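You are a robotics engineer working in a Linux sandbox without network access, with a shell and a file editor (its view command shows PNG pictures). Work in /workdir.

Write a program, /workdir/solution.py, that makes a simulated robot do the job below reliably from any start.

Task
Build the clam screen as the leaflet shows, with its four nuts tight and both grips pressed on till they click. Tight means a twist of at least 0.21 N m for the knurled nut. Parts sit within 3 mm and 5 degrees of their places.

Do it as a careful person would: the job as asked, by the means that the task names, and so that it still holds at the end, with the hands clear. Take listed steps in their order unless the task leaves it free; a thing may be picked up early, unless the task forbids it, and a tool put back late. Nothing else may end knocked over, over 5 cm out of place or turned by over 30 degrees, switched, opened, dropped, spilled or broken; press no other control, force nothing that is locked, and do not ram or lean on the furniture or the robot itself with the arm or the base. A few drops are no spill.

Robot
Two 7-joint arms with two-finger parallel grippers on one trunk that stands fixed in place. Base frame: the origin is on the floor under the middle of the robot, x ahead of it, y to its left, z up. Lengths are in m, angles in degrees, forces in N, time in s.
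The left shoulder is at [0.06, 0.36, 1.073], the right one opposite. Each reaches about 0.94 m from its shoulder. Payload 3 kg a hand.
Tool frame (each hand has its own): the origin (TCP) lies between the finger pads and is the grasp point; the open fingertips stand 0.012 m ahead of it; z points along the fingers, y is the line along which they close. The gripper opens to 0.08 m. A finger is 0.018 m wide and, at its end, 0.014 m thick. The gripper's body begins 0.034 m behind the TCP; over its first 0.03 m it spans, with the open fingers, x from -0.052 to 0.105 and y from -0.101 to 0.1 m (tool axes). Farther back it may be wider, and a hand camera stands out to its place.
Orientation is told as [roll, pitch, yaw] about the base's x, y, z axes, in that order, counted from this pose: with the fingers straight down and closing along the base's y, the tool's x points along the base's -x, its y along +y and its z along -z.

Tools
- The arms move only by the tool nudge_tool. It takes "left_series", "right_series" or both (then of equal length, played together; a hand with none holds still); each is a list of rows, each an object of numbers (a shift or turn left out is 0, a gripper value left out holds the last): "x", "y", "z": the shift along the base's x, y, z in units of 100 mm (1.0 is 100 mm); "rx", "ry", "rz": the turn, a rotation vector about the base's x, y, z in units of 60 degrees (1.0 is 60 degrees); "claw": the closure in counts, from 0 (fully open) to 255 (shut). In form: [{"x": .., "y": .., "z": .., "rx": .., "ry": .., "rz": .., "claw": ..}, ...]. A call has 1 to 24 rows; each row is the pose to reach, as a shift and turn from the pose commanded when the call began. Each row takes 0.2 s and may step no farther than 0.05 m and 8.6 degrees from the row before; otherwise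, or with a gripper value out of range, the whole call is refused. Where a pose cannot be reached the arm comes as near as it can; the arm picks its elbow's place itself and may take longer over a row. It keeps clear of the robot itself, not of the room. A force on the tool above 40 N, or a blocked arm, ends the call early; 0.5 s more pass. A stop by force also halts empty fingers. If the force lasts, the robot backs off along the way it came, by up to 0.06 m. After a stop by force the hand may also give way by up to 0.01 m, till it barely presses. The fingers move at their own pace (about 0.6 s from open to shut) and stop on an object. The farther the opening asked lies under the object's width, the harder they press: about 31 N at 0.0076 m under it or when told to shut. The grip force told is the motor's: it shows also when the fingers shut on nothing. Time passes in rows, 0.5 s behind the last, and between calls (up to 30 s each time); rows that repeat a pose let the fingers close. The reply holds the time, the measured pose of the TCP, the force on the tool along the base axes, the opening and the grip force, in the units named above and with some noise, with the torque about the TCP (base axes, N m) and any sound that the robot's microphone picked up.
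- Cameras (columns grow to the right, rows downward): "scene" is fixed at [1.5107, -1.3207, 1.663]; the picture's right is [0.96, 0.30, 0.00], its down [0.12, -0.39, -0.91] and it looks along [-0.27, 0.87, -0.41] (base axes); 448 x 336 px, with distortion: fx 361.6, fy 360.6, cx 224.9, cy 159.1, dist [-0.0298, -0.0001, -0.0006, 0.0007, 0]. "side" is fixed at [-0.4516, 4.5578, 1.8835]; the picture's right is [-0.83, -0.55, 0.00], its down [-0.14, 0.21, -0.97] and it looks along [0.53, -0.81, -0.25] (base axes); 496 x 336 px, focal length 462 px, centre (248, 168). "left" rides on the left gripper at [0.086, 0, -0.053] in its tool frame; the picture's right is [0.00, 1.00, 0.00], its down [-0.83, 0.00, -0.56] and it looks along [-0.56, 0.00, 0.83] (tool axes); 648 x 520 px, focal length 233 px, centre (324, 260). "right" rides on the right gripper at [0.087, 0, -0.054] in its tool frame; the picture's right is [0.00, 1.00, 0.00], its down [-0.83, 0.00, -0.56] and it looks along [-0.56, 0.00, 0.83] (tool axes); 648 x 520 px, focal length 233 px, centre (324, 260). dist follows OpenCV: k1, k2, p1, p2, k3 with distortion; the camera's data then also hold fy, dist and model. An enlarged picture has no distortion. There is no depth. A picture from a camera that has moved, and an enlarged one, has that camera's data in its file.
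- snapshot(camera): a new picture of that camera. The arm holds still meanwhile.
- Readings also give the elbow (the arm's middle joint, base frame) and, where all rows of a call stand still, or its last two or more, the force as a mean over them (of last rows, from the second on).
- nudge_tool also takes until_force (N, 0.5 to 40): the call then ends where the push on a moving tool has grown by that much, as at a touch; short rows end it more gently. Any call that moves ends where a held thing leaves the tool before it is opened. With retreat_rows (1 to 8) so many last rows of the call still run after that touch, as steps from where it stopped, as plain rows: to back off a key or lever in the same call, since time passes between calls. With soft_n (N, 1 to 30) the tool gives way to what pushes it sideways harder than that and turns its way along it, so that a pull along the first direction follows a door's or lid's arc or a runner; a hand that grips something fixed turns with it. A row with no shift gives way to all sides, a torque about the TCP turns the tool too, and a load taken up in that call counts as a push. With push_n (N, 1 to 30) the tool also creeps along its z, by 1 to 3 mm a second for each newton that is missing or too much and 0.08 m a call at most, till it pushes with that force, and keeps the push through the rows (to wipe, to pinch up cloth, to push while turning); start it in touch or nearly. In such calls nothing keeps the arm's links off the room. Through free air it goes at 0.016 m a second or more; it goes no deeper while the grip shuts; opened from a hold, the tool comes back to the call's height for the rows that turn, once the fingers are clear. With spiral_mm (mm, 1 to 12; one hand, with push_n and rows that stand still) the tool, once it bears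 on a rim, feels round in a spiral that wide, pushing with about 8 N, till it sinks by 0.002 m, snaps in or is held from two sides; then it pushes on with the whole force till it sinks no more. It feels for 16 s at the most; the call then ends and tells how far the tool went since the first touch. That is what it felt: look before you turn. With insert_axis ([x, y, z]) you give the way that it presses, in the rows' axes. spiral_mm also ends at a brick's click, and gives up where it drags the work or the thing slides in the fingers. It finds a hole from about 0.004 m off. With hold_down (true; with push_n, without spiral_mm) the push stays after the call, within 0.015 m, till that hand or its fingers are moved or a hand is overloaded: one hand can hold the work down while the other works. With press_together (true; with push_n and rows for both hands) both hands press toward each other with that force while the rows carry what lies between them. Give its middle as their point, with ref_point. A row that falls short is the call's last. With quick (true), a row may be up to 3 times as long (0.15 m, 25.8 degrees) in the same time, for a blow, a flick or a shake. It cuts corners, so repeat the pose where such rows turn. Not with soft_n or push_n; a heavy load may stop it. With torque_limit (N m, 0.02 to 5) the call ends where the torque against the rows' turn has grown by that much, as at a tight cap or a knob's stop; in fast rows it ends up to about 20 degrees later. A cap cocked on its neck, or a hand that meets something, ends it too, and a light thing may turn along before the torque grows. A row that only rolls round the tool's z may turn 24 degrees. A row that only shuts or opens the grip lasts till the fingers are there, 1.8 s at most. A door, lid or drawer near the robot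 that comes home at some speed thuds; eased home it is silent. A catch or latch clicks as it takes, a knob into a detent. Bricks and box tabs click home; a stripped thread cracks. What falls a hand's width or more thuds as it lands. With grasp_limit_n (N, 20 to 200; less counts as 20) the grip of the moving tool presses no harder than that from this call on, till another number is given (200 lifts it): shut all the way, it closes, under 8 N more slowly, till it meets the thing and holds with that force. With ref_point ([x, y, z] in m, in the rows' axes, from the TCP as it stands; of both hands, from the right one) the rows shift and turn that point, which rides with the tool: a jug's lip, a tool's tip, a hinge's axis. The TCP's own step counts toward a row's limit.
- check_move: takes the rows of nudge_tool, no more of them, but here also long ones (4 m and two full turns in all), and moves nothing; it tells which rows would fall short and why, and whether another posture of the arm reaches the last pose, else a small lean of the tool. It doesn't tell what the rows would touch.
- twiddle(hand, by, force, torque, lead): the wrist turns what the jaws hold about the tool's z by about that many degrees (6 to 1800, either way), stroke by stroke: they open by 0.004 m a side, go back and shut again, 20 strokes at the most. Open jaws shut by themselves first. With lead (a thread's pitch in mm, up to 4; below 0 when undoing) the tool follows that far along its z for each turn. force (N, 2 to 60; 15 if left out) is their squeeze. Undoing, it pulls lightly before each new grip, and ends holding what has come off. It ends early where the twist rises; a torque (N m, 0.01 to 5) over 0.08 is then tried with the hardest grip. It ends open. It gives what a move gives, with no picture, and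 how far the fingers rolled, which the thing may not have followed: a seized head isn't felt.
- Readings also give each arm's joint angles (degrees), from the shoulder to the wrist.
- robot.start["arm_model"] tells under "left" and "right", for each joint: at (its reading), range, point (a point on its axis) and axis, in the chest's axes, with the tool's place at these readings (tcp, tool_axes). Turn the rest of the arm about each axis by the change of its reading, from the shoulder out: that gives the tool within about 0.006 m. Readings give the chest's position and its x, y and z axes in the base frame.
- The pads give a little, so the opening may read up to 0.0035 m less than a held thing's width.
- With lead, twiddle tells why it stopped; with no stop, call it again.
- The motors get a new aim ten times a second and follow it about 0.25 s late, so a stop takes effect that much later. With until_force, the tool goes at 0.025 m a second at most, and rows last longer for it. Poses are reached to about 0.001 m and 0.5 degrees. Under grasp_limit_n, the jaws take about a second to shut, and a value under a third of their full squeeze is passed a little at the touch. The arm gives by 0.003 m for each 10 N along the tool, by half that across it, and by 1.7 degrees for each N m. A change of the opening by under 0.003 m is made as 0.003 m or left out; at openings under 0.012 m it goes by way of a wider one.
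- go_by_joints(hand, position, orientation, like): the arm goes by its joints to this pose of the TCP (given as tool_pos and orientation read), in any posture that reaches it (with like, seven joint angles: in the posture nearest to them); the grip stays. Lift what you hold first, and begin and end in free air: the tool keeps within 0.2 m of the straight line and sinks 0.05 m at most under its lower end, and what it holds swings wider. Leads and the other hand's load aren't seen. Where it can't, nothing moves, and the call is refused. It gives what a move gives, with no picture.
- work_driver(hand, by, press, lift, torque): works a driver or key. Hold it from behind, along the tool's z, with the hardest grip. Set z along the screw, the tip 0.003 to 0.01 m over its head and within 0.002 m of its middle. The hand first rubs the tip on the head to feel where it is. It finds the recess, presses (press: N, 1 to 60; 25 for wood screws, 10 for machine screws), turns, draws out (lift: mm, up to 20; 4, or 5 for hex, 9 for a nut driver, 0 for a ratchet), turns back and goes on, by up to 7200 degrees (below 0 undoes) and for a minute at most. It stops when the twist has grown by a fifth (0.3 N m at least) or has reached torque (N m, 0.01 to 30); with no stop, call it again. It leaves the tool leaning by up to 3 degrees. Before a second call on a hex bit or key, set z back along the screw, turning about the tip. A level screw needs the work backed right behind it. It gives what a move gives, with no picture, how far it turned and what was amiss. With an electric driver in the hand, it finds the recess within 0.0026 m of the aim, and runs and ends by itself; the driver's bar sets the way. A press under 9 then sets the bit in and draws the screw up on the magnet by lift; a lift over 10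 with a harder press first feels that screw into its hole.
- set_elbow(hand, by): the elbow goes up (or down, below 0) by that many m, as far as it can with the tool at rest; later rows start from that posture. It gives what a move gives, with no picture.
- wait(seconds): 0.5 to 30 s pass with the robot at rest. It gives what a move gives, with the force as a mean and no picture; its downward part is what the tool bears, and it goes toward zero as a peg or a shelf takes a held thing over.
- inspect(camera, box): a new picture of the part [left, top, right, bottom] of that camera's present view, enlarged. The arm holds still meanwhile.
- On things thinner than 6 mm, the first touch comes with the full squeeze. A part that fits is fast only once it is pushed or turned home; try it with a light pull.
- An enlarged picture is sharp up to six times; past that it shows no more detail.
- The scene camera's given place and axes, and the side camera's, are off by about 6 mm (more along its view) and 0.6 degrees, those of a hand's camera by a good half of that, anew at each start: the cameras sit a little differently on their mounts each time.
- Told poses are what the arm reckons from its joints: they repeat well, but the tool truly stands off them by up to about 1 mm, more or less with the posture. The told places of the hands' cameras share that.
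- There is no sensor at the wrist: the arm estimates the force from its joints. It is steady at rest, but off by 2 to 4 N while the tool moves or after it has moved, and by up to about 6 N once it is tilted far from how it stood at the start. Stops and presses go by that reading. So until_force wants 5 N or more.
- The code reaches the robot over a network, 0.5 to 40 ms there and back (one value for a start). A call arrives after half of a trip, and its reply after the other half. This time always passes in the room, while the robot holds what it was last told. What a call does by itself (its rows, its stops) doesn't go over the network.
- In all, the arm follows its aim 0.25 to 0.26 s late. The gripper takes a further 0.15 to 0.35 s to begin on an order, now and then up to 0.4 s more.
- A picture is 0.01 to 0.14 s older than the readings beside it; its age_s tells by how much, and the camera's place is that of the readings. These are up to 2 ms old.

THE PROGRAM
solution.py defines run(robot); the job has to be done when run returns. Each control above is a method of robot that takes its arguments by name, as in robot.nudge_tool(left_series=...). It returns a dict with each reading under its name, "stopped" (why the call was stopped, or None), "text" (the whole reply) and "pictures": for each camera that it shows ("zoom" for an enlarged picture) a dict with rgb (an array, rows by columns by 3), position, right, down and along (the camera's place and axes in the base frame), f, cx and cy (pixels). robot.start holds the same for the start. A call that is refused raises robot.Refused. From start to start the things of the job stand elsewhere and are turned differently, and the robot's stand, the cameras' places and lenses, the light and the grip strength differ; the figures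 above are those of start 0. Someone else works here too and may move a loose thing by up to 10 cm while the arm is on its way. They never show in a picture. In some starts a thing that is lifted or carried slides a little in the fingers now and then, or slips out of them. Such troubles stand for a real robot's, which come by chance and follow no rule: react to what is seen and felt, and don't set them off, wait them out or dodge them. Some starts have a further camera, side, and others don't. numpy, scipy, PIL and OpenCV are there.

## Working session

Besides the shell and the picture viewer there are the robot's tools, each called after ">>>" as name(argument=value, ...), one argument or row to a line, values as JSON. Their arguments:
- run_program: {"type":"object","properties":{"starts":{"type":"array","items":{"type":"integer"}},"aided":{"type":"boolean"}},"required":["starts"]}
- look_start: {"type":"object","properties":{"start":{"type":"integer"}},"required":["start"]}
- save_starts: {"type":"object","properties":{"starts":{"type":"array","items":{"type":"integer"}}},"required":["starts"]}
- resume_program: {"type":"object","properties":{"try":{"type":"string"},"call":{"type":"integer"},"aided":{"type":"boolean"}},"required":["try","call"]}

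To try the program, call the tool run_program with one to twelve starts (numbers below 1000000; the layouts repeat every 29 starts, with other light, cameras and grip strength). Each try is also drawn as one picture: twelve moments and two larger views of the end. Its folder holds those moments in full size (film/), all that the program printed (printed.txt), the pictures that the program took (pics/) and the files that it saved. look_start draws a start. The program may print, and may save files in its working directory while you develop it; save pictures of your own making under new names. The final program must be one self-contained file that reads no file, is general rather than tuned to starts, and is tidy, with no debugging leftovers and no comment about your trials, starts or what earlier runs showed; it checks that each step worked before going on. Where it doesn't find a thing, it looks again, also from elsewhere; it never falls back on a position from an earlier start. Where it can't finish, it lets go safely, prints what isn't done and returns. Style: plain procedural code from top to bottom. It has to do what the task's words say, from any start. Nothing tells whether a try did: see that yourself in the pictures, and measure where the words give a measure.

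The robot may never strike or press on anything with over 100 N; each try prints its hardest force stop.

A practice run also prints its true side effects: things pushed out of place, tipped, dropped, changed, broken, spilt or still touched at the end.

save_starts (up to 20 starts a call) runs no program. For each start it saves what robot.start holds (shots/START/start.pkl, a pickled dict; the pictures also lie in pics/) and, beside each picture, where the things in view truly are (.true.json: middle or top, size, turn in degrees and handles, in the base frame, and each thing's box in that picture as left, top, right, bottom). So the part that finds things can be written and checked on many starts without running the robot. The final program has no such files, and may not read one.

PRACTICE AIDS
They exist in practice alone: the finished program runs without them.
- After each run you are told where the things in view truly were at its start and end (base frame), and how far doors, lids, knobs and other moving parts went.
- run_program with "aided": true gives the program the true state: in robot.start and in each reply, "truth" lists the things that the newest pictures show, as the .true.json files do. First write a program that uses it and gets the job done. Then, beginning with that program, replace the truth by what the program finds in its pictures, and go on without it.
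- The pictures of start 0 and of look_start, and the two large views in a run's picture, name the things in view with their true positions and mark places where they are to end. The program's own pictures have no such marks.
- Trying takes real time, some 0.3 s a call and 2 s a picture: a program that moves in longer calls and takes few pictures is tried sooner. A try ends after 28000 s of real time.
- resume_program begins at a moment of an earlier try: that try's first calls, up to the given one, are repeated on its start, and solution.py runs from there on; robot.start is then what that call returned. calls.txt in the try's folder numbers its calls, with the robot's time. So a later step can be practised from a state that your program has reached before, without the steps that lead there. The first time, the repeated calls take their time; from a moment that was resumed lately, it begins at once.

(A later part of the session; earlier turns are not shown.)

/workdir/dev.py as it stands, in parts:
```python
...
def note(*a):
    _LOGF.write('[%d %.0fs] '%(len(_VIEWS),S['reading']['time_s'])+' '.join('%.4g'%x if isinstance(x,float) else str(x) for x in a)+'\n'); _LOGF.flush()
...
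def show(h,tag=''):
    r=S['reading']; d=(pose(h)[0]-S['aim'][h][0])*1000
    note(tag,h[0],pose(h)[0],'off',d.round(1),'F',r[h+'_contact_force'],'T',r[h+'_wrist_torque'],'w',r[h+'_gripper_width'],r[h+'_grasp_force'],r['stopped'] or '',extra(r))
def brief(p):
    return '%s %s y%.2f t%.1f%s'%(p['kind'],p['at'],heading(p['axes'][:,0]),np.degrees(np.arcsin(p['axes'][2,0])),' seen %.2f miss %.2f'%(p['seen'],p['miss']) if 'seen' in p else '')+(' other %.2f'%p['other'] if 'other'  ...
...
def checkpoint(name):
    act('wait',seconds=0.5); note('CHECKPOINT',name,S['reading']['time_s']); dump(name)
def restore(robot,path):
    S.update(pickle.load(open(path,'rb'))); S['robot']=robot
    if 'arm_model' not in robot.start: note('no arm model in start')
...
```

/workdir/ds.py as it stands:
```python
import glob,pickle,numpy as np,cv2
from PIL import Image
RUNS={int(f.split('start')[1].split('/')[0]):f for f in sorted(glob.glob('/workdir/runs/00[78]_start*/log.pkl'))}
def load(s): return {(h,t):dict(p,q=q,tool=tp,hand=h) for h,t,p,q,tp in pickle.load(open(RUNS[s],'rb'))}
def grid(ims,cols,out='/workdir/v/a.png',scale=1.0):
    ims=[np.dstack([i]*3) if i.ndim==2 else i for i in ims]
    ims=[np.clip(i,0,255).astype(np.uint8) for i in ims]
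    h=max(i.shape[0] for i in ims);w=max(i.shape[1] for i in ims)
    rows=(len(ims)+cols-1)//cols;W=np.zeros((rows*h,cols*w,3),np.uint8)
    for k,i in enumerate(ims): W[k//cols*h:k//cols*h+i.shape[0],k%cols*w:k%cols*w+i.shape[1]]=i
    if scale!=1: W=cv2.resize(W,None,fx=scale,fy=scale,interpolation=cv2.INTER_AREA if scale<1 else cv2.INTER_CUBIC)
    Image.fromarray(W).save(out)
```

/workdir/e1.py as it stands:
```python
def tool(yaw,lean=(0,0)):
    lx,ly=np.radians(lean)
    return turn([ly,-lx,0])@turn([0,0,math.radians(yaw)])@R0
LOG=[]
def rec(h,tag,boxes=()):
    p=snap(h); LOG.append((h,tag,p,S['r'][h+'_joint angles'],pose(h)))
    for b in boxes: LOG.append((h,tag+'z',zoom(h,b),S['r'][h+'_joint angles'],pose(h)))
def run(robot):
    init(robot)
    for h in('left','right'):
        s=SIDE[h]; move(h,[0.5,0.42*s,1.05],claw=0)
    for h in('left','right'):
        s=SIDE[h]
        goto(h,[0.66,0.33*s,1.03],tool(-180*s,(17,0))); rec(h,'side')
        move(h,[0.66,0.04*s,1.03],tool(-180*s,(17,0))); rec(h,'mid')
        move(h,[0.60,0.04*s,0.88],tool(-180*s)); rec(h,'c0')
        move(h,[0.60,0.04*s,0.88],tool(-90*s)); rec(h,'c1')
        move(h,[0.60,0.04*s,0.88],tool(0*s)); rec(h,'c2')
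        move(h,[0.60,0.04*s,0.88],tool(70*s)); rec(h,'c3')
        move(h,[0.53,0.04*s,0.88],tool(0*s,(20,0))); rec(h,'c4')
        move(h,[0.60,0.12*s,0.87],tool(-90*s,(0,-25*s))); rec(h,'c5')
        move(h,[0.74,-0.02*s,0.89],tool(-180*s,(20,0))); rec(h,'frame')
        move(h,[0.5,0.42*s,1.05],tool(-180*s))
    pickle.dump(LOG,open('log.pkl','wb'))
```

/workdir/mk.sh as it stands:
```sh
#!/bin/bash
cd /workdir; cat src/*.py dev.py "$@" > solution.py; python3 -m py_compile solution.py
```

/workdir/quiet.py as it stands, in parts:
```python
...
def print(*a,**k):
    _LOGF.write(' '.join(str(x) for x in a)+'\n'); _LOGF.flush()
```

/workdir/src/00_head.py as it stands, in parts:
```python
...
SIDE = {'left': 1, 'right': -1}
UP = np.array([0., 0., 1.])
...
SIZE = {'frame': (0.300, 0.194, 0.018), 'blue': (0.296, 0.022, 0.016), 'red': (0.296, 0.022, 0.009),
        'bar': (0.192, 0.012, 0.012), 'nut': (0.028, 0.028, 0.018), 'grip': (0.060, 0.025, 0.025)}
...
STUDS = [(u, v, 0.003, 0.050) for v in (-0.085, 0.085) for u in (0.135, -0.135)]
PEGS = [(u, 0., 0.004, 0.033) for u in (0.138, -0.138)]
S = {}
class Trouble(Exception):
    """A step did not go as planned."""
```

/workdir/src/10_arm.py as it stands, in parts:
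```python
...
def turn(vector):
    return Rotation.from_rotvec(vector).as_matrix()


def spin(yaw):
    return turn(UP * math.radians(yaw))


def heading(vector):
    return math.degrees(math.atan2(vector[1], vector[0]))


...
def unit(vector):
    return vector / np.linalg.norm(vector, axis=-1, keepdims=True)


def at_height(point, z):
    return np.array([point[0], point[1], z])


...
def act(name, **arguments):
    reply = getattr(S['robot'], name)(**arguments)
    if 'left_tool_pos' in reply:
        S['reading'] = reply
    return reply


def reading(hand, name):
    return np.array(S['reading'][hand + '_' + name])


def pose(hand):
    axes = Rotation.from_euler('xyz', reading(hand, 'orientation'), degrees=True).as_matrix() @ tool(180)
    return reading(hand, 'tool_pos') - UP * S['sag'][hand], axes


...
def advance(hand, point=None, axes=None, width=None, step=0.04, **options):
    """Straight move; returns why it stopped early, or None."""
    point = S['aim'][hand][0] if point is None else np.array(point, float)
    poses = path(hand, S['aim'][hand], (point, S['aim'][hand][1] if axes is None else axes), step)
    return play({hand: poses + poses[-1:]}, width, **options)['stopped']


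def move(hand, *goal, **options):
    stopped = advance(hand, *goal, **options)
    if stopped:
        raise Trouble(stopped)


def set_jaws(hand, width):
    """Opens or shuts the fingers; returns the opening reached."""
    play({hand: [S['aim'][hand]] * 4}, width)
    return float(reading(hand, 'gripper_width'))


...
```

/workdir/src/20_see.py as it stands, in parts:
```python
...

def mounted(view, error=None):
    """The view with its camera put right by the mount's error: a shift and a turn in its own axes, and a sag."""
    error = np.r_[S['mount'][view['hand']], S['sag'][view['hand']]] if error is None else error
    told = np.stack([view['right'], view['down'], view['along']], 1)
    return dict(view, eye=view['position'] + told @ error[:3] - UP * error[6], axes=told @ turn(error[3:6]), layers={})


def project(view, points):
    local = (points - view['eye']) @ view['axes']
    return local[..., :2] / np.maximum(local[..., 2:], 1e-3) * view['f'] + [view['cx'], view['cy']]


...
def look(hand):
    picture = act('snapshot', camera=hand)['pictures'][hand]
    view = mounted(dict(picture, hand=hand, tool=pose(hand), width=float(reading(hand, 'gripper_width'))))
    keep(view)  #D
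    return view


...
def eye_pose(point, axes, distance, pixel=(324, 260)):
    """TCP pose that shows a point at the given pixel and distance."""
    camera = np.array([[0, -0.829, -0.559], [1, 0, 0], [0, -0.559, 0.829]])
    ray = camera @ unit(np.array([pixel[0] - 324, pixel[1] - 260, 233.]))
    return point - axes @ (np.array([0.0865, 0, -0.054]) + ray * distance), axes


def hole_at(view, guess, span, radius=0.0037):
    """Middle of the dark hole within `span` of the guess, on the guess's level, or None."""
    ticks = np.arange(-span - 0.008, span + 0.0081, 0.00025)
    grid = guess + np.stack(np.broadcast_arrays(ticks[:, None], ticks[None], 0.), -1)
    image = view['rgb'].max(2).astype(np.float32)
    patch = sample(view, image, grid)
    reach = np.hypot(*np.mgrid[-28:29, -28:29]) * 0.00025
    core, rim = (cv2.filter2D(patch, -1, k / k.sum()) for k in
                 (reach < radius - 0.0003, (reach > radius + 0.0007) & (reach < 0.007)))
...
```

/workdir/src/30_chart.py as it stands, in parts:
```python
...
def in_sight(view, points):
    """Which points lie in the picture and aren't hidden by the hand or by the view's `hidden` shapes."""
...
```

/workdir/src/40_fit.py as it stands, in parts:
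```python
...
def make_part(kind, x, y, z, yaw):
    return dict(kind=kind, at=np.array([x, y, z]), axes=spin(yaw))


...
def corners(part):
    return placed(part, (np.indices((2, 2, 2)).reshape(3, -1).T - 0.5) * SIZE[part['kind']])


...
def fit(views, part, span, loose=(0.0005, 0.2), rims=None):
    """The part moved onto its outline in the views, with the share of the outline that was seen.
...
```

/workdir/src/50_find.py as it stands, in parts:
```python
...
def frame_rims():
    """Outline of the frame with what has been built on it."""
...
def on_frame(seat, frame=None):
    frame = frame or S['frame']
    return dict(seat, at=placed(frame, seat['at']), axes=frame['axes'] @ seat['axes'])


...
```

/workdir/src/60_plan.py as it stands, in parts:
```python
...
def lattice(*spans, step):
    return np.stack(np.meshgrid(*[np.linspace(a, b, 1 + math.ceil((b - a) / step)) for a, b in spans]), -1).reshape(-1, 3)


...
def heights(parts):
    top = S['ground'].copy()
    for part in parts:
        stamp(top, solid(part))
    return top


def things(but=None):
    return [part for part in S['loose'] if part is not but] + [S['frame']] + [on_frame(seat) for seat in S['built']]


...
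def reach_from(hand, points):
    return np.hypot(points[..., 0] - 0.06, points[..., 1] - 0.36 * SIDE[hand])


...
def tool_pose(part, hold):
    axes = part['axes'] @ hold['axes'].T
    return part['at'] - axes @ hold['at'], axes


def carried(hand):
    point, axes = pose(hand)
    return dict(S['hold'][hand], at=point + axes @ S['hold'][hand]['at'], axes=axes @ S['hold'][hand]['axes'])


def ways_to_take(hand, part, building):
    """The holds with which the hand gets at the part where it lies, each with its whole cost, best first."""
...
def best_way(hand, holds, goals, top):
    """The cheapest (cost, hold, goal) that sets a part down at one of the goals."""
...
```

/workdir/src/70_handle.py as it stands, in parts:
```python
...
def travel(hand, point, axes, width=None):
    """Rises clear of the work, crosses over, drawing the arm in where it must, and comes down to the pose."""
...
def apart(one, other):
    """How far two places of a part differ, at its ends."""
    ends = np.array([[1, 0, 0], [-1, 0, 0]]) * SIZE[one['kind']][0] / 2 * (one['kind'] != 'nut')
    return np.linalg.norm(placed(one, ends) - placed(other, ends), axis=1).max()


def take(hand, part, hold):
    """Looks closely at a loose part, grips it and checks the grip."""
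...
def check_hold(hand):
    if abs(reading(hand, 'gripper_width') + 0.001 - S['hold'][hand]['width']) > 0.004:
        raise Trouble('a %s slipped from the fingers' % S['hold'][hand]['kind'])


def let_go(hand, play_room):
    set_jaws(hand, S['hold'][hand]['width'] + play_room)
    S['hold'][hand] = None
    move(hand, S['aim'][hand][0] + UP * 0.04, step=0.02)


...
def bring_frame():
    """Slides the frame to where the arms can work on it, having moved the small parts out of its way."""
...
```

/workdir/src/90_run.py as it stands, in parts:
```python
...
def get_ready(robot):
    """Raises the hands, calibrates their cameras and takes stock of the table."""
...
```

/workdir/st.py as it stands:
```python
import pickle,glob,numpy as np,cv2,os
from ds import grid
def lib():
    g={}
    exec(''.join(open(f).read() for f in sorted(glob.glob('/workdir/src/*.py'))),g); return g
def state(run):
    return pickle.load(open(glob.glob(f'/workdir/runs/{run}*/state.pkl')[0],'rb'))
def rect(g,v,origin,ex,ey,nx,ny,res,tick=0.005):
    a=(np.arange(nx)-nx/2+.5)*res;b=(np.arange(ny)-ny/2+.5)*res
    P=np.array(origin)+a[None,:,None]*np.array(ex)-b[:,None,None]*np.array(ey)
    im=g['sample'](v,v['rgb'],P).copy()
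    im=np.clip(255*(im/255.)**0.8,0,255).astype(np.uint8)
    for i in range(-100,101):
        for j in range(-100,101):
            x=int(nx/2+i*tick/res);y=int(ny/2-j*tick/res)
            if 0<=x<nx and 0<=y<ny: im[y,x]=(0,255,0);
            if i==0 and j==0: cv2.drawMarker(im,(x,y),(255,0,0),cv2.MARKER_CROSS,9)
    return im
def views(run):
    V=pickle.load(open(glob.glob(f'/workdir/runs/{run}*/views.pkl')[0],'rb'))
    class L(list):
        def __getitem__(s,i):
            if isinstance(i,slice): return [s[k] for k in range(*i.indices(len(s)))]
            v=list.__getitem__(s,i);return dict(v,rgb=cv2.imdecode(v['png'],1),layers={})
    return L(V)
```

```bash
cd /workdir && cat > src/80_build.py <<'EOF'
# ---------------------------------------------------------------- building

def seats_of(kind):
    """The places of a kind of part, in the frame's own axes."""
    if kind == 'grip':
        return [dict(kind=kind, at=np.array([u, v, 0.039]), axes=turn([0, math.pi / 2, 0])) for u, v, _, _ in PEGS]
    if kind == 'nut':
        return [make_part(kind, u, v, 0.043, 0) for u, v, _, _ in STUDS]
    if kind == 'bar':
        return [make_part(kind, 0.033 * i, 0, 0.020, 90) for i in range(-3, 4)]
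    return [make_part(kind, 0, v, 0.017 if kind == 'blue' else 0.0295, 0) for v in (-0.085, 0.085)]


def goals_at(seat):
    """The seat in the room, in each of the turns that the part may have there."""
    goal = on_frame(seat)
    turns = {'nut': (0,), 'grip': range(0, 360, 15)}.get(seat['kind'], (0, 180))
    return [dict(goal, axes=spin(yaw) @ goal['axes'], yaw=yaw) for yaw in turns]


def plan_part(seat):
    """The easiest (cost, hold, goal, hand, part) for filling a seat."""
    plans = [(np.inf, None, None, None, None)]
    for part in S['loose']:
        if part['kind'] == seat['kind']:
            top = heights(things(but=part))
            for hand in SIDE:
                if reach_from(hand, part['at']) < 0.95:
                    plans.append((*best_way(hand, ways_to_take(hand, part, True)[:60], goals_at(seat), top), hand, part))
    return min(plans, key=lambda plan: plan[0])


EOF
cat > e4.py <<'EOF'
@guarded
def run(robot):
    restore(robot,'/workdir/runs/010_start2/frame.pkl')
    note(list(robot.start))
    for seat in seats_of('blue')[:1]:
        cost,hold,goal,hand,part=plan_part(seat)
        note('plan',cost,hand,brief(part),brief(goal),hold['at'])
        take(hand,part,hold)
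        move(hand,S['aim'][hand][0]+UP*0.02,step=0.005); show(hand,'lift')
        v=look(hand); note('inhand',brief(carried(hand)),brief(fit([v],carried(hand),0.004,(0.002,2))))
        p,a=tool_pose(goal,hold)
        travel(hand,p+UP*0.052,a); set_jaws(hand,0); show(hand,'hover')
        v=look(hand); note('inhand',brief(carried(hand)),brief(fit([v],carried(hand),0.004,(0.002,2))))
        v['hidden']=[corners(carried(hand))]
        note(brief(S['frame']),brief(fit([v],S['frame'],0.004,rims=frame_rims())))
        checkpoint('hover')
EOF
./mk.sh e4.py
```

```text
(no output)
```

>>> resume_program(
  try="010_start2",
  call=111,
  aided=true,
)

```text
start 2: the program ran to its end; ended at 235 s after 13 calls; force stops 0; side effects: cs comb1 is still touched; picture: runs/011_start2/film.png
truly, at the start (base frame, m): screen frame middle [0.776, 0.0, 0.749], turned 92.0 degrees; notched strip middle [0.743, 0.445, 0.728], turned 2.0 degrees; clamp strip middle [0.747, 0.266, 0.736], turned 9.0 degrees; notched strip middle [0.739, 0.32, 0.74], turned 9.0 degrees; clamp strip middle [0.731, 0.373, 0.736], turned 9.0 degrees; screen bar middle [0.651, -0.288, 0.738], turned -6.0 degrees; screen bar middle [0.693, -0.292, 0.738], turned -6.0 degrees; screen bar middle [0.736, -0.296, 0.738], turned -6.0 degrees; screen bar middle [0.779, -0.3, 0.738], turned -6.0 degrees; screen bar middle [0.822, -0.304, 0.738], turned -6.0 degrees; screen bar middle [0.865, -0.308, 0.738], turned -6.0 degrees; screen bar middle [0.909, -0.313, 0.738], turned 174.0 degrees; hand grip middle [0.604, 0.03, 0.732], turned 154.0 degrees; hand grip middle [0.591, -0.104, 0.732], turned 93.0 degrees; knurled nut middle [0.572, -0.195, 0.729], turned 60.0 degrees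; knurled nut middle [0.639, -0.034, 0.729], turned 101.0 degrees
truly, at the end (base frame, m): screen frame middle [0.661, 0.0, 0.749], turned 92.0 degrees; notched strip middle [0.743, 0.445, 0.728], turned 2.0 degrees; clamp strip middle [0.747, 0.266, 0.736], turned 9.0 degrees; notched strip middle [0.745, 0.003, 0.798], turned 92.0 degrees; clamp strip middle [0.731, 0.373, 0.736], turned 9.0 degrees; screen bar middle [0.651, -0.288, 0.738], turned -6.0 degrees; screen bar middle [0.693, -0.292, 0.738], turned -6.0 degrees; screen bar middle [0.736, -0.296, 0.738], turned -6.0 degrees; screen bar middle [0.779, -0.3, 0.738], turned -6.0 degrees; screen bar middle [0.822, -0.304, 0.738], turned -6.0 degrees; screen bar middle [0.865, -0.308, 0.738], turned -6.0 degrees; screen bar middle [0.909, -0.313, 0.738], turned 174.0 degrees; hand grip middle [0.715, 0.523, 0.732], turned 15.0 degrees; hand grip middle [0.695, -0.452, 0.732], turned 72.0 degrees; knurled nut middle [0.572, -0.195, 0.729], turned 60.0 degrees; knurled nut middle [0.56, 0.214, 0.729], turned 86.0 degrees
```

```bash
cd /workdir && cat runs/011_start2/log.txt | cut -c1-400; python3 -c "
from st import *
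V=views('011');grid([V[i]['rgb'] for i in range(4)],2)"
```

```text
[0 217s] ['stopped', 'text', 'time_s', 'left_tool_pos', 'left_orientation', 'left_contact_force', 'left_mean force', 'left_wrist_torque', 'left_gripper_width', 'left_grasp_force', 'left_joint angles', 'left_elbow', 'right_tool_pos', 'right_orientation', 'right_contact_force', 'right_mean force', 'right_wrist_torque', 'right_gripper_width', 'right_grasp_force', 'right_joint angles', 'right_elbow', 
[0 217s] plan 0 left blue [0.742  0.3211 0.7393] y8.63 t0.1 seen 0.87 miss 0.98 blue [0.7458 0.0034 0.7452] y91.84 t0.4 [-0.05   0.     0.006]
[2 222s] take left blue [0.742  0.3211 0.7393] y8.63 t0.1 seen 0.87 miss 0.98 -> blue [0.7396 0.3211 0.7388] y8.60 t0.5 seen 0.74 miss 1.19 hold [-0.05   0.     0.006] 0.036 0
[2 228s] gripped l [0.789  0.329  0.7451] off [ 0.   0.4 -0.1] F [-1.4, 0.1, 1.2] T [-0.03, -0.3, 0.03] w 0.0216 41.8  
[2 229s] lift l [0.7888 0.329  0.7648] off [-0.2  0.4 -0.4] F [-1.1, 0.7, -1.0] T [-0.21, -0.21, -0.02] w 0.0216 41.8  
[3 229s] inhand blue [0.7395 0.3212 0.7583] y9.00 t0.6 blue [0.7393 0.3216 0.7582] y8.91 t0.4 seen 1.00 miss 0.12
[3 234s] hover l [0.744  0.0532 0.8028] off [-0.2 -0.1 -0.7] F [-1.2, 0.4, 0.1] T [-0.08, -0.05, 0.04] w 0.0216 41.6  
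[4 234s] inhand blue [0.7458 0.0033 0.7963] y92.00 t0.6 blue [0.7464 0.0033 0.7953] y91.96 t0.5 seen 1.00 miss 0.03
[4 234s] frame [0.6608 0.0008 0.7282] y91.84 t0.4 seen 0.80 miss 1.30 frame [0.6609 0.0005 0.7288] y91.88 t0.2 seen 1.00 miss 0.23
[4 235s] CHECKPOINT hover 235.1
```

View /workdir/v/a.png

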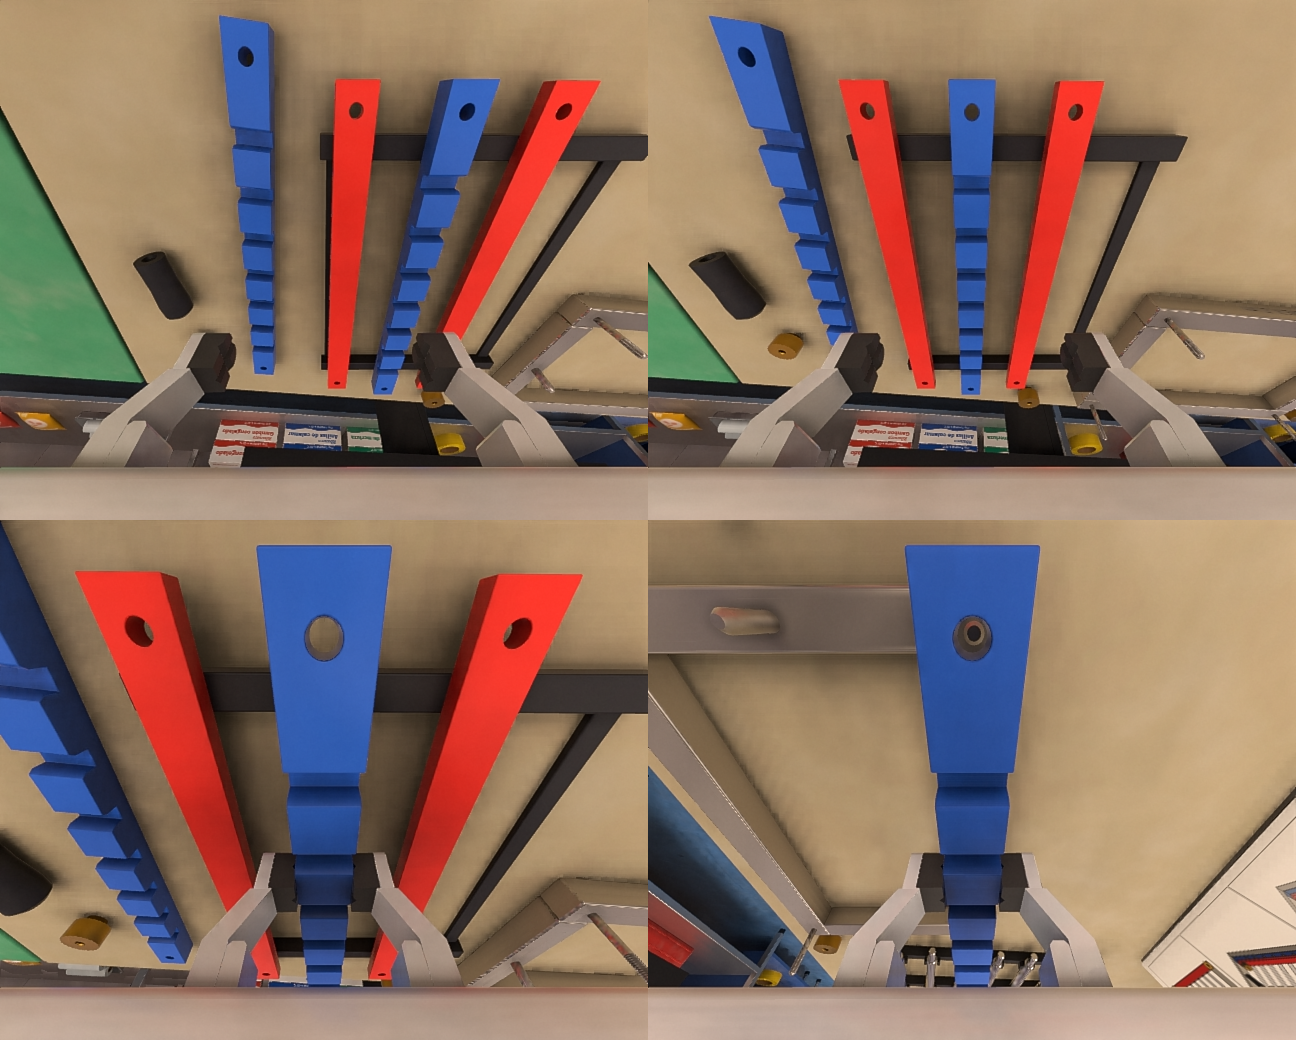

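```bash
cd /workdir && cat >> st.py <<'EOF'
class R: start=pickle.load(open('/workdir/shots/0/start.pkl','rb'))
def setup(run,name='state'):
    g=lib();g['S'].update(pickle.load(open(glob.glob(f'/workdir/runs/{run}*/{name}.pkl')[0],'rb')));g['S']['robot']=R
    np.set_printoptions(precision=4,suppress=True,linewidth=200)
    g['note']=print;g['brief']=lambda p:'%s %s y%.2f t%.1f%s'%(p['kind'],p['at'],g['heading'](p['axes'][:,0]),np.degrees(np.arcsin(p['axes'][2,0])),' seen %.2f miss %.2f'%(p['seen'],p['miss']) if 'seen' in p else '')
    return g,g['S'],views(run)
def overlay(g,v,part,rims=None,span=0.0015,z=2,im=None):
    im=cv2.resize(v['rgb'],None,fx=z,fy=z,interpolation=cv2.INTER_CUBIC) if im is None else im
    for rim,m in rims or [(g['rim_of'](part['kind']),(g['MATERIAL'][part['kind']],))]:
        l,e,n,gr,mass=g['edge_marks'](v,g['layer'](v,m),part,rim,span)
        for a,b,c in zip(g['project'](v,g['placed'](part,l))*z,g['project'](v,e)*z,mass):
            cv2.circle(im,tuple(int(x) for x in a),3,(0,255,0),1)
            if c>0.3: cv2.circle(im,tuple(int(x) for x in b),1,(255,255,0),-1)
    return im
def inhand(g,v,hold):
    p,a=v['tool'];return dict(hold,at=p+a@hold['at'],axes=a@hold['axes'])
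EOF
cat > t12.py <<'EOF'
from st import *
g,S,V=setup('011');ims=[]
for i in (2,3):
    v=V[i];c=inhand(g,v,S['hold']['left']);f=g['fit']([v],c,0.004,(0.002,2))
    p,a=v['tool'];print((f['at']-p)@a*1000,f['doubt']*1000,(v['eye']-p)@a*1000,g['Rotation'].from_matrix(a.T@v['axes']).as_rotvec(degrees=True),v['age_s'])
    im=overlay(g,v,f)
    if i==3:
        v['hidden']=[g['corners'](f)];im=overlay(g,v,g['fit']([v],S['frame'],0.004,rims=g['frame_rims']()),g['frame_rims'](),im=im)
    ims.append(im[:,0:900] if i==3 else im[:,400:900])
grid([np.hstack(ims)],1)
EOF
python3 t12.py
```

```text
[-50.1426  -0.4572   6.1205] [ 0.1341  0.5304  1.4987  0.1    12.2568  4.3097  0.1977] [ 87.8599  -0.2679 -53.8725] [-26.8468 -26.9144  87.1505] 0.041
[-50.0525   0.6559   6.9598] [ 0.1337  0.5371  1.5096  0.1    12.315   4.353   0.1976] [ 87.9542   0.7948 -53.7691] [-26.8893 -27.0635  87.1467] 0.024
```

View /workdir/v/a.png

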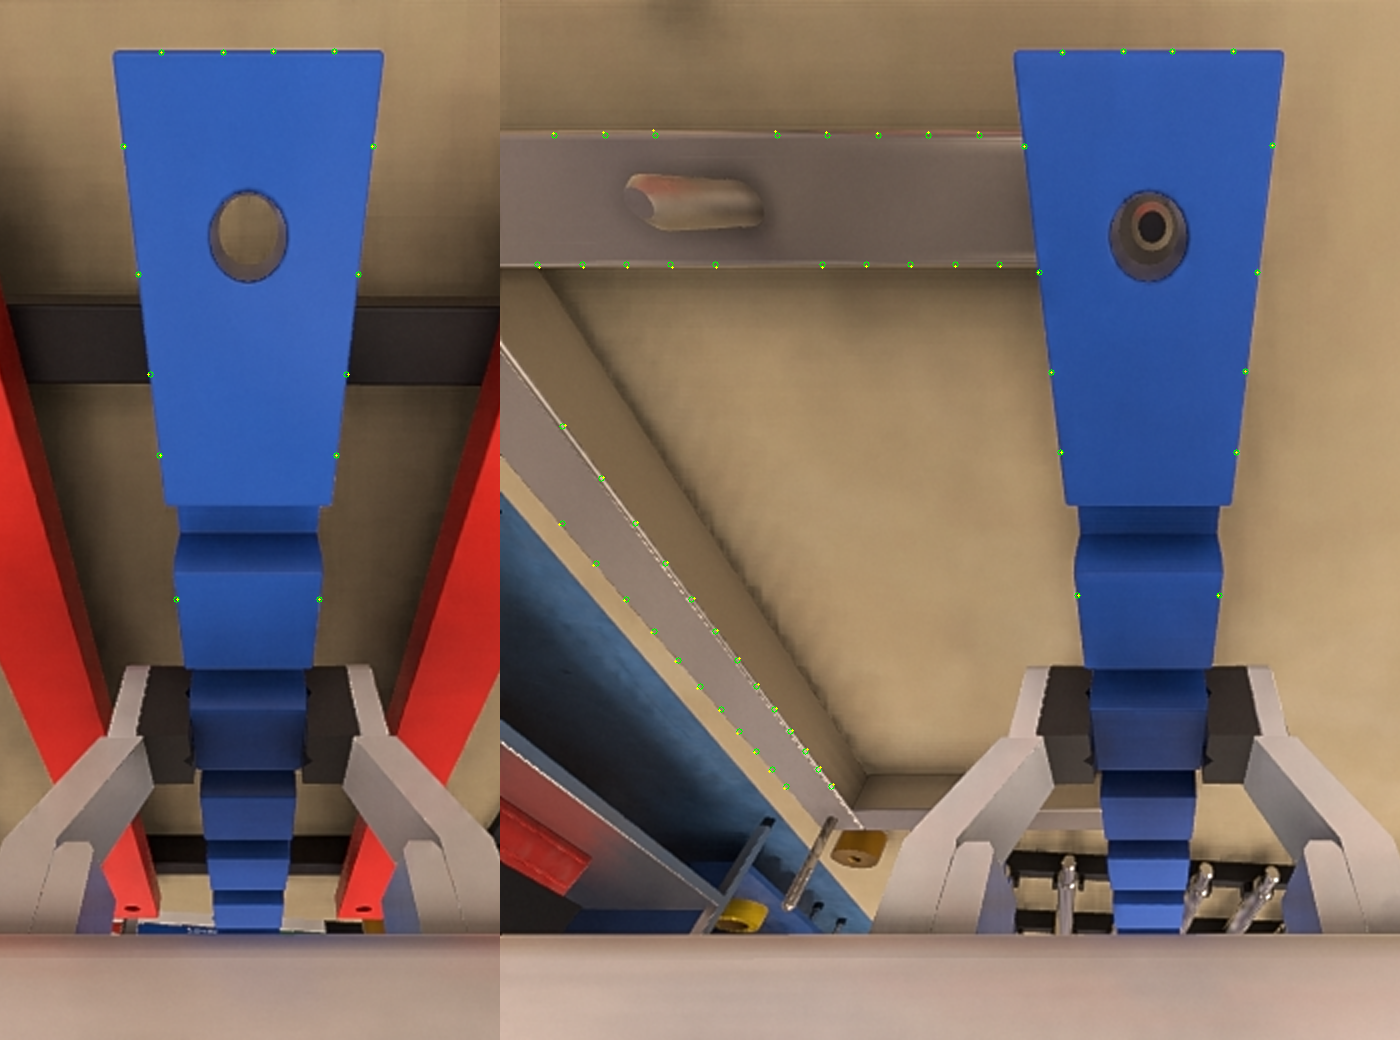

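```bash
cd /workdir && cat > t13.py <<'EOF'
from st import *
for run in ('010','011'):
  g,S,V=setup(run)
  for i in range(len(V)):
    v=list.__getitem__(V,i);p,a=v['tool']
    if v['hand']!='left': continue
    p=p+(np.array([0,0,S['sag']['left']]) if run=='011' or i>16 else 0)
    told=np.stack([v['right'],v['down'],v['along']],1)
    print(i,((v['position']-p)@a*1000).round(2),g['Rotation'].from_matrix(a.T@told).as_rotvec(degrees=True).round(2),p,round(g['heading'](a[:,0])))
print(v.keys())
EOF
python3 t13.py; cat runs/011_start2/calls.txt | tail -14; ls runs/011_start2/pics | tail -4
```

```text
0 [ 87.95  -0.59 -54.29] [-26.88 -26.72  87.06] [ 0.6295 -0.0001  1.0304] 0
1 [ 87.35  -0.79 -54.58] [-26.85 -26.69  87.07] [0.6297 0.3408 1.0302] 0
10 [ 87.68  -0.68 -54.53] [-26.83 -26.72  87.08] [ 0.6043 -0.0245  0.8397] -14
11 [ 86.97  -0.64 -55.1 ] [-26.81 -26.73  87.07] [ 0.5611 -0.0135  0.8438] -14
12 [ 87.47  -1.09 -54.65] [-26.92 -26.76  87.07] [0.622  0.0056 0.8402] 26
13 [ 87.36   0.71 -54.66] [-26.83 -26.82  87.  ] [ 0.681  -0.0517  0.84  ] 66
14 [ 85.67   0.76 -54.84] [-26.85 -26.88  87.04] [0.5324 0.0402 0.8397] 146
15 [ 86.76   0.72 -54.9 ] [-26.74 -26.85  87.08] [ 0.7109 -0.0797  0.8435] 146
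16 [ 85.57   0.37 -54.85] [-26.73 -26.85  87.  ] [ 0.6067 -0.0511  0.8403] -154
17 [ 87.11  -0.35 -54.85] [-26.83 -26.74  87.12] [0.6351 0.1835 0.8222] 0
18 [ 87.01  -0.4  -55.15] [-26.79 -26.77  87.11] [0.6345 0.1131 0.8221] 0
19 [ 86.61   0.91 -55.2 ] [-26.83 -26.88  87.02] [0.636  0.0916 0.8189] 153
20 [ 86.56   0.82 -54.9 ] [-26.84 -26.86  87.01] [0.6039 0.0299 0.8192] 153
21 [ 87.01  -1.11 -54.76] [-26.85 -26.74  87.04] [0.6421 0.0363 0.8215] 0
22 [ 86.91  -0.56 -55.06] [-26.85 -26.77  87.11] [ 0.6425 -0.0335  0.8213] 0
27 [ 86.87  -0.77 -55.25] [-26.81 -26.81  87.11] [0.6861 0.1321 0.8615] -20
29 [ 86.56  -0.57 -55.  ] [-26.79 -26.71  87.11] [0.5711 0.1324 0.8629] -20
0 [ 86.87  -0.47 -55.05] [-26.84 -26.68  87.04] [0.7806 0.3985 0.8311] 9
1 [ 86.93  -0.73 -55.  ] [-26.91 -26.76  87.09] [0.7915 0.3284 0.8316] 9
2 [ 87.32  -0.44 -55.19] [-26.81 -26.74  87.09] [0.7888 0.329  0.7661] 9
3 [ 87.42   0.63 -55.09] [-26.85 -26.88  87.08] [0.744  0.0532 0.8041] 92
dict_keys(['position', 'right', 'down', 'along', 'f', 'cx', 'cy', 'age_s', 'hand', 'tool', 'width', 'eye', 'axes', 'png'])
111 217.3 s wait
112 220.5 s nudge_tool
113 220.5 s snapshot
114 221.8 s nudge_tool
115 221.8 s snapshot
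116 223.9 s nudge_tool
117 226.0 s nudge_tool
118 227.7 s nudge_tool
119 229.4 s nudge_tool
120 229.4 s snapshot
121 232.7 s nudge_tool
122 234.0 s nudge_tool
123 234.0 s snapshot
124 235.1 s wait
148_left.json
148_left.png
152_left.json
152_left.png
```

```bash
cd /workdir && cat runs/011_start2/pics/152_left.json | head -c 900; echo; cat > t13.py <<'EOF'
from st import *
import ds
g=lib()
np.set_printoptions(precision=2,suppress=True,linewidth=200)
D=ds.load(0);k=list(D)[3];print(list(D)[:30],D[k]['tool'])
g,S,V=setup('010')
for h,rng in (('right',range(2,10)),('left',[0,1]+list(range(10,17)))):
  A=[];b=[]
  for i in rng:
    v=list.__getitem__(V,i);p,a=v['tool']
    if i>9 and 0: pass
    A.append(np.c_[a,np.eye(3)]);b.append((v['position']-p)*1000)
  x=np.linalg.lstsq(np.vstack(A),np.concatenate(b),rcond=None)[0];print(h,x);print((np.concatenate(b)-np.vstack(A)@x).reshape(-1,3).T)
EOF
python3 t13.py; grep -n "snapshot" e1.py e2.py base.py | head
```

```text
{"position": [0.7415, 0.14, 0.8601], "right": [0.9994, 0.0344, 0.0015], "down": [0.0277, -0.8315, 0.5549], "along": [0.0204, -0.5545, -0.8319], "f": 233.0, "cx": 324.0, "cy": 260.0, "age_s": 0.024}
[('left', 'side'), ('left', 'mid'), ('left', 'c0'), ('left', 'c1'), ('left', 'c2'), ('left', 'c3'), ('left', 'c4'), ('left', 'c5'), ('left', 'frame'), ('right', 'side'), ('right', 'mid'), ('right', 'c0'), ('right', 'c1'), ('right', 'c2'), ('right', 'c3'), ('right', 'c4'), ('right', 'c5'), ('right', 'frame')] (array([0.6 , 0.04, 0.88]), array([[ 0.  ,  1.  ,  0.01],
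       [ 1.  , -0.  , -0.  ],
       [-0.  ,  0.01, -1.  ]]))
right [ 86.5812   0.0271 -53.5159  -0.4194   0.1429  -0.1376]
[[-0.0095  0.0436 -0.1421 -0.1207  0.4037 -0.1677 -0.1723  0.1651]
 [ 0.194  -0.0225 -0.1637  0.0149 -0.1087  0.0217  0.2092 -0.145 ]
 [ 0.0181 -0.0717  0.0835 -0.0293 -0.1223  0.0266  0.0708  0.0244]]
left [ 86.5387  -0.0261 -53.4931   0.5147   0.6621   1.4538]
[[ 0.3503 -0.3102 -0.211   0.0641  0.1135 -0.0237  0.1088 -0.2753  0.1835]
 [-0.1015  0.0947 -0.0685 -0.176   0.1659  0.0185 -0.1249  0.075   0.1169]
 [-0.0801 -0.1129  0.0878  0.1555  0.0424 -0.0844  0.1378 -0.0486 -0.0977]]
base.py:46:    r=call('snapshot',camera=h); pic=r['pictures'][h]
```

```bash
cd /workdir && cat > t13.py <<'EOF'
from st import *
g,S,V=setup('010');globals().update({k:x for k,x in g.items() if k not in('S',)})
marks=np.array([[0.5712,-0.1956,.738],[0.6345,0.1131,.738],[0.645,-0.1018,.738],[0.6421,-0.0334,.738]])
CAM=np.array([[0, -0.829, -0.559], [1, 0, 0], [0, -0.559, 0.829]])
for h,rng in (('right',range(4,10)),('left',range(10,17))):
 for mode in (0,1):
  sights=[]
  for j in rng:
    v=V[j];p,a=v['tool']
    if j==4 and mode==0: print((a.T@np.stack([v['right'],v['down'],v['along']],1)).round(4))
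    if mode: T=a@CAM;v.update(position=p+a@[0.0865,0,-0.0535],right=T[:,0],down=T[:,1],along=T[:,2])
    view=mounted(v,np.zeros(7))
    for i,mark in enumerate(marks):
      if in_sight(view, mark + lattice((-0.02, 0.02), (-0.02, 0.02), (0, 0), step=0.02)[None]).all():
        found = hole_at(view, mark, 0.014)
        if found is not None and np.linalg.norm(found - view['eye']) < 0.35: sights.append((view, i, project(view, found), np.linalg.norm(found - view['eye']) / view['f']))
  def misses(x):
        places = marks + np.c_[x[7:].reshape(-1, 2), np.zeros(len(marks))]
        seen = [(project(mounted(view, x), places[i]) - pixel) * scale / 0.0003 for view, i, pixel, scale in sights]
        return np.concatenate(seen + [x / np.r_[0.004, 0.004, 0.008, [0.01] * 3, 0.002, [0.02] * (len(x) - 7)]])
  r = least_squares(misses, np.zeros(7 + 2 * len(marks)), loss='soft_l1', x_scale=1e-3)
  e = np.hypot(*r.fun[:2 * len(sights)].reshape(-1, 2).T) * 0.3
  print(h,mode,len(sights),(r.x[:3]*1000).round(1),np.degrees(r.x[3:6]).round(2),'dz %.1f'%(r.x[6]*1000),'res %.2f %.2f'%(np.median(e),e.max()),(marks[:,:2]+r.x[7:].reshape(-1,2)).ravel())
EOF
python3 t13.py
```

```text
[[ 0.0003 -0.8267 -0.5627]
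 [ 1.     -0.0003  0.001 ]
 [-0.0011 -0.5627  0.8267]]
right 0 17 [-0.8 -2.4  5.2] [-0.11  0.21  0.1 ] dz -0.6 res 0.23 0.66 [ 0.5715 -0.1956  0.6311  0.1119  0.6414 -0.1022  0.6384 -0.0343]
right 1 17 [-0.7 -2.1  4.9] [-0.27  0.19  0.14] dz -0.3 res 0.13 0.23 [ 0.5718 -0.1957  0.6317  0.1122  0.6418 -0.1023  0.639  -0.0343]
left 0 20 [ 0.2 -1.2  0.8] [-0.13 -0.11  0.05] dz 1.3 res 0.26 0.74 [ 0.5743 -0.1941  0.6334  0.1127  0.6438 -0.1006  0.6408 -0.0332]
left 1 19 [ 0.  -1.8  0.3] [-0.48 -0.05  0.06] dz -0.8 res 0.19 0.98 [ 0.5737 -0.195   0.633   0.1128  0.6434 -0.1014  0.6404 -0.0336]
```

```bash
cd /workdir && python3 - <<'EOF'
import re
def sub(f,a,b,n=1):
    s=open(f).read(); assert s.count(a)>=1,(f,a); open(f,'w').write(s.replace(a,b) if n==0 else s.replace(a,b,n))
s=open('src/20_see.py').read()
i=s.index('def mounted');j=s.index('def project')
s=s[:i]+'''EYE = np.array([0.0865, 0, -0.0535])
CAMERA = np.array([[0, -0.8267, -0.5627], [1, 0, 0], [0, -0.5627, 0.8267]])


def mounted(view, error=None):
    """The view with its camera's pose: that of the tool, put right by the mount's shift and turn and by the arm's sag."""
    error = np.r_[S['mount'][view['hand']], S['sag'][view['hand']]] if error is None else error
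    point, axes = view['told'][0] - UP * error[6], view['told'][1]
    return dict(view, tool=(point, axes), eye=point + axes @ (EYE + error[:3]), axes=axes @ CAMERA @ turn(error[3:6]), layers={})


'''+s[j:]
s=s.replace("dict(picture, hand=hand, tool=pose(hand), width","dict(picture, hand=hand, told=(reading(hand, 'tool_pos'), pose(hand)[1]), width")
i=s.index("    camera = np.array([[0, -0.829");j=s.index('def hole_at')
s=s[:i]+'''    ray = CAMERA @ unit(np.array([pixel[0] - 324, pixel[1] - 260, 233.]))
    return point - axes @ (EYE + ray * distance), axes


'''+s[j:]
open('src/20_see.py','w').write(s)
sub('src/30_chart.py',"view['along']","view['axes'][:, 2]")
sub('src/40_fit.py',"view['along']","view['axes'][:, 2]")
sub('src/70_handle.py',"0.004, 0.004, 0.008, [0.01]","[0.005] * 3, [0.01]")
EOF
cat >> src/80_build.py <<'EOF'
def sight_held(hand, view):
    """Notes where the held part really sits in the fingers."""
    check_hold(hand)
    part = fit([view], carried(hand), 0.005, (0.001, 1.5))
    point, axes = view['tool']
    note('held', brief(part), 'shift', ((part['at'] - carried(hand)['at']) @ axes * 1000).round(2), Rotation.from_matrix(axes.T @ part['axes'] @ carried(hand)['axes'].T @ axes).as_rotvec(degrees=True).round(2))  #D
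    if part['seen'] > 0.4:
        S['hold'][hand] = dict(S['hold'][hand], at=(part['at'] - point) @ axes, axes=axes.T @ part['axes'])
    view['hidden'] = [corners(carried(hand))]


def sight_frame(views):
    before = make_part('frame', *S['frame']['at'][:2], 0.729, heading(S['frame']['axes'][:, 0]))
    frame = fit(views, before, 0.005, (0.0007, 0.1), frame_rims())
    note('frame', brief(frame), (frame['doubt'] * 1000).round(2))  #D
    if frame['seen'] < 0.35 or apart(frame, before) > 0.008:
        raise Trouble('the frame is not where it was seen')
    S['frame'] = frame


def lay_in(hand, seat, yaw):
    """Lowers the strip or bar in the hand into its seat."""
    def pose_over(rise):
        goal = on_frame(seat)
        return tool_pose(dict(goal, at=goal['at'] + UP * rise, axes=spin(yaw) @ goal['axes']), S['hold'][hand])

    kind = seat['kind']
    entry = {'blue': 0.041, 'red': 0.025, 'bar': 0.011}[kind]
    inward = -unit(at_height(seat['at'], 0) + 1e-6) @ S['frame']['axes'].T * (0.033 if kind == 'bar' else 0.07)
    for attempt in range(4):
        views = []
        for aside in (1, 0):
            point, axes = pose_over(0.792 - on_frame(seat)['at'][2] + SIZE[kind][2] / 2)
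            travel(hand, point + inward * aside, axes)
            views.append(look(hand))
            sight_held(hand, views[-1])
        sight_frame(views)
        move(hand, *pose_over(entry + 0.003), step=0.005)
        note('angle', Rotation.from_matrix(pose(hand)[1] @ S['aim'][hand][1].T).as_rotvec(degrees=True).round(2)); show(hand, 'entry'); look(hand)  #D
        stopped = advance(hand, *pose_over(entry - 0.009), step=0.002, until_force=8)
        show(hand, 'in'); look(hand)  #D
        if not stopped:
            advance(hand, *pose_over(0), step=0.003, until_force=8)
        show(hand, 'down'); look(hand)  #D
        if pose(hand)[0][2] - pose_over(0)[0][2] < 0.0025:
            let_go(hand, 0.007)
            S['built'].append(seat)
            return
        move(hand, pose_over(entry + 0.008)[0], step=0.005)
    raise Trouble('a %s does not go into its seat' % kind)


EOF
cat > e4.py <<'EOF'
@guarded
def run(robot):
    get_ready(robot)
    note(list(act('snapshot',camera='left')))
    bring_frame()
    checkpoint('frame')
    for kind in ('blue','bar'):
      for seat in seats_of(kind)[:2] if kind=='blue' else seats_of(kind)[2:4]:
        cost,hold,goal,hand,part=plan_part(seat)
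        note('plan',cost,hand,brief(part),brief(goal),hold['at'])
        take(hand,part,hold)
        move(hand,S['aim'][hand][0]+UP*0.02,step=0.005)
        lay_in(hand,seat,goal['yaw'])
      checkpoint(kind)
EOF
./mk.sh e4.py
```

```text
(no output)
```

>>> run_program(
  starts=[2],
  aided=true,
)

```text
start 2: the program ran to its end; ended at 338 s after 217 calls; force stops 0; side effects: cs bar0 is still touched; picture: runs/012_start2/film.png
truly, at the start (base frame, m): screen frame middle [0.776, 0.0, 0.749], turned 92.0 degrees; notched strip middle [0.743, 0.445, 0.728], turned 2.0 degrees; clamp strip middle [0.747, 0.266, 0.736], turned 9.0 degrees; notched strip middle [0.739, 0.32, 0.74], turned 9.0 degrees; clamp strip middle [0.731, 0.373, 0.736], turned 9.0 degrees; screen bar middle [0.651, -0.288, 0.738], turned -6.0 degrees; screen bar middle [0.693, -0.292, 0.738], turned -6.0 degrees; screen bar middle [0.736, -0.296, 0.738], turned -6.0 degrees; screen bar middle [0.779, -0.3, 0.738], turned -6.0 degrees; screen bar middle [0.822, -0.304, 0.738], turned -6.0 degrees; screen bar middle [0.865, -0.308, 0.738], turned -6.0 degrees; screen bar middle [0.909, -0.313, 0.738], turned 174.0 degrees; hand grip middle [0.604, 0.03, 0.732], turned 154.0 degrees; hand grip middle [0.591, -0.104, 0.732], turned 93.0 degrees; knurled nut middle [0.572, -0.195, 0.729], turned 60.0 degrees; knurled nut middle [0.639, -0.034, 0.729], turned 101.0 degrees
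truly, at the end (base frame, m): screen frame middle [0.661, -0.001, 0.749], turned 92.0 degrees; notched strip middle [0.576, -0.005, 0.748], turned 92.0 degrees; clamp strip middle [0.747, 0.266, 0.736], turned 9.0 degrees; notched strip middle [0.745, 0.003, 0.748], turned 92.0 degrees; clamp strip middle [0.731, 0.373, 0.736], turned 9.0 degrees; screen bar middle [0.662, -0.034, 0.764], turned 93.0 degrees; screen bar middle [0.693, -0.292, 0.738], turned -6.0 degrees; screen bar middle [0.736, -0.296, 0.738], turned -6.0 degrees; screen bar middle [0.779, -0.3, 0.738], turned -6.0 degrees; screen bar middle [0.822, -0.304, 0.738], turned -6.0 degrees; screen bar middle [0.864, -0.308, 0.738], turned -6.0 degrees; screen bar middle [0.908, -0.313, 0.738], turned 174.0 degrees; hand grip middle [0.695, -0.457, 0.732], turned -89.0 degrees; knurled nut middle [0.572, -0.195, 0.729], turned 60.0 degrees; knurled nut middle [0.565, 0.209, 0.729], turned 84.0 degrees; knurled nut middle [0.616, -0.428, 0.729], turned 69.0 degrees
Traceback (most recent call last):
  File "solution.py", line 1250, in run
    try: f(robot)
         ~^^^^^^^
  File "solution.py", line 1266, in run
    lay_in(hand,seat,goal['yaw'])
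    ~~~~~~^^^^^^^^^^^^^^^^^^^^^^^
  File "solution.py", line 1196, in lay_in
    raise Trouble('a %s does not go into its seat' % kind)
<run_path>.Trouble: a bar does not go into its seat
```

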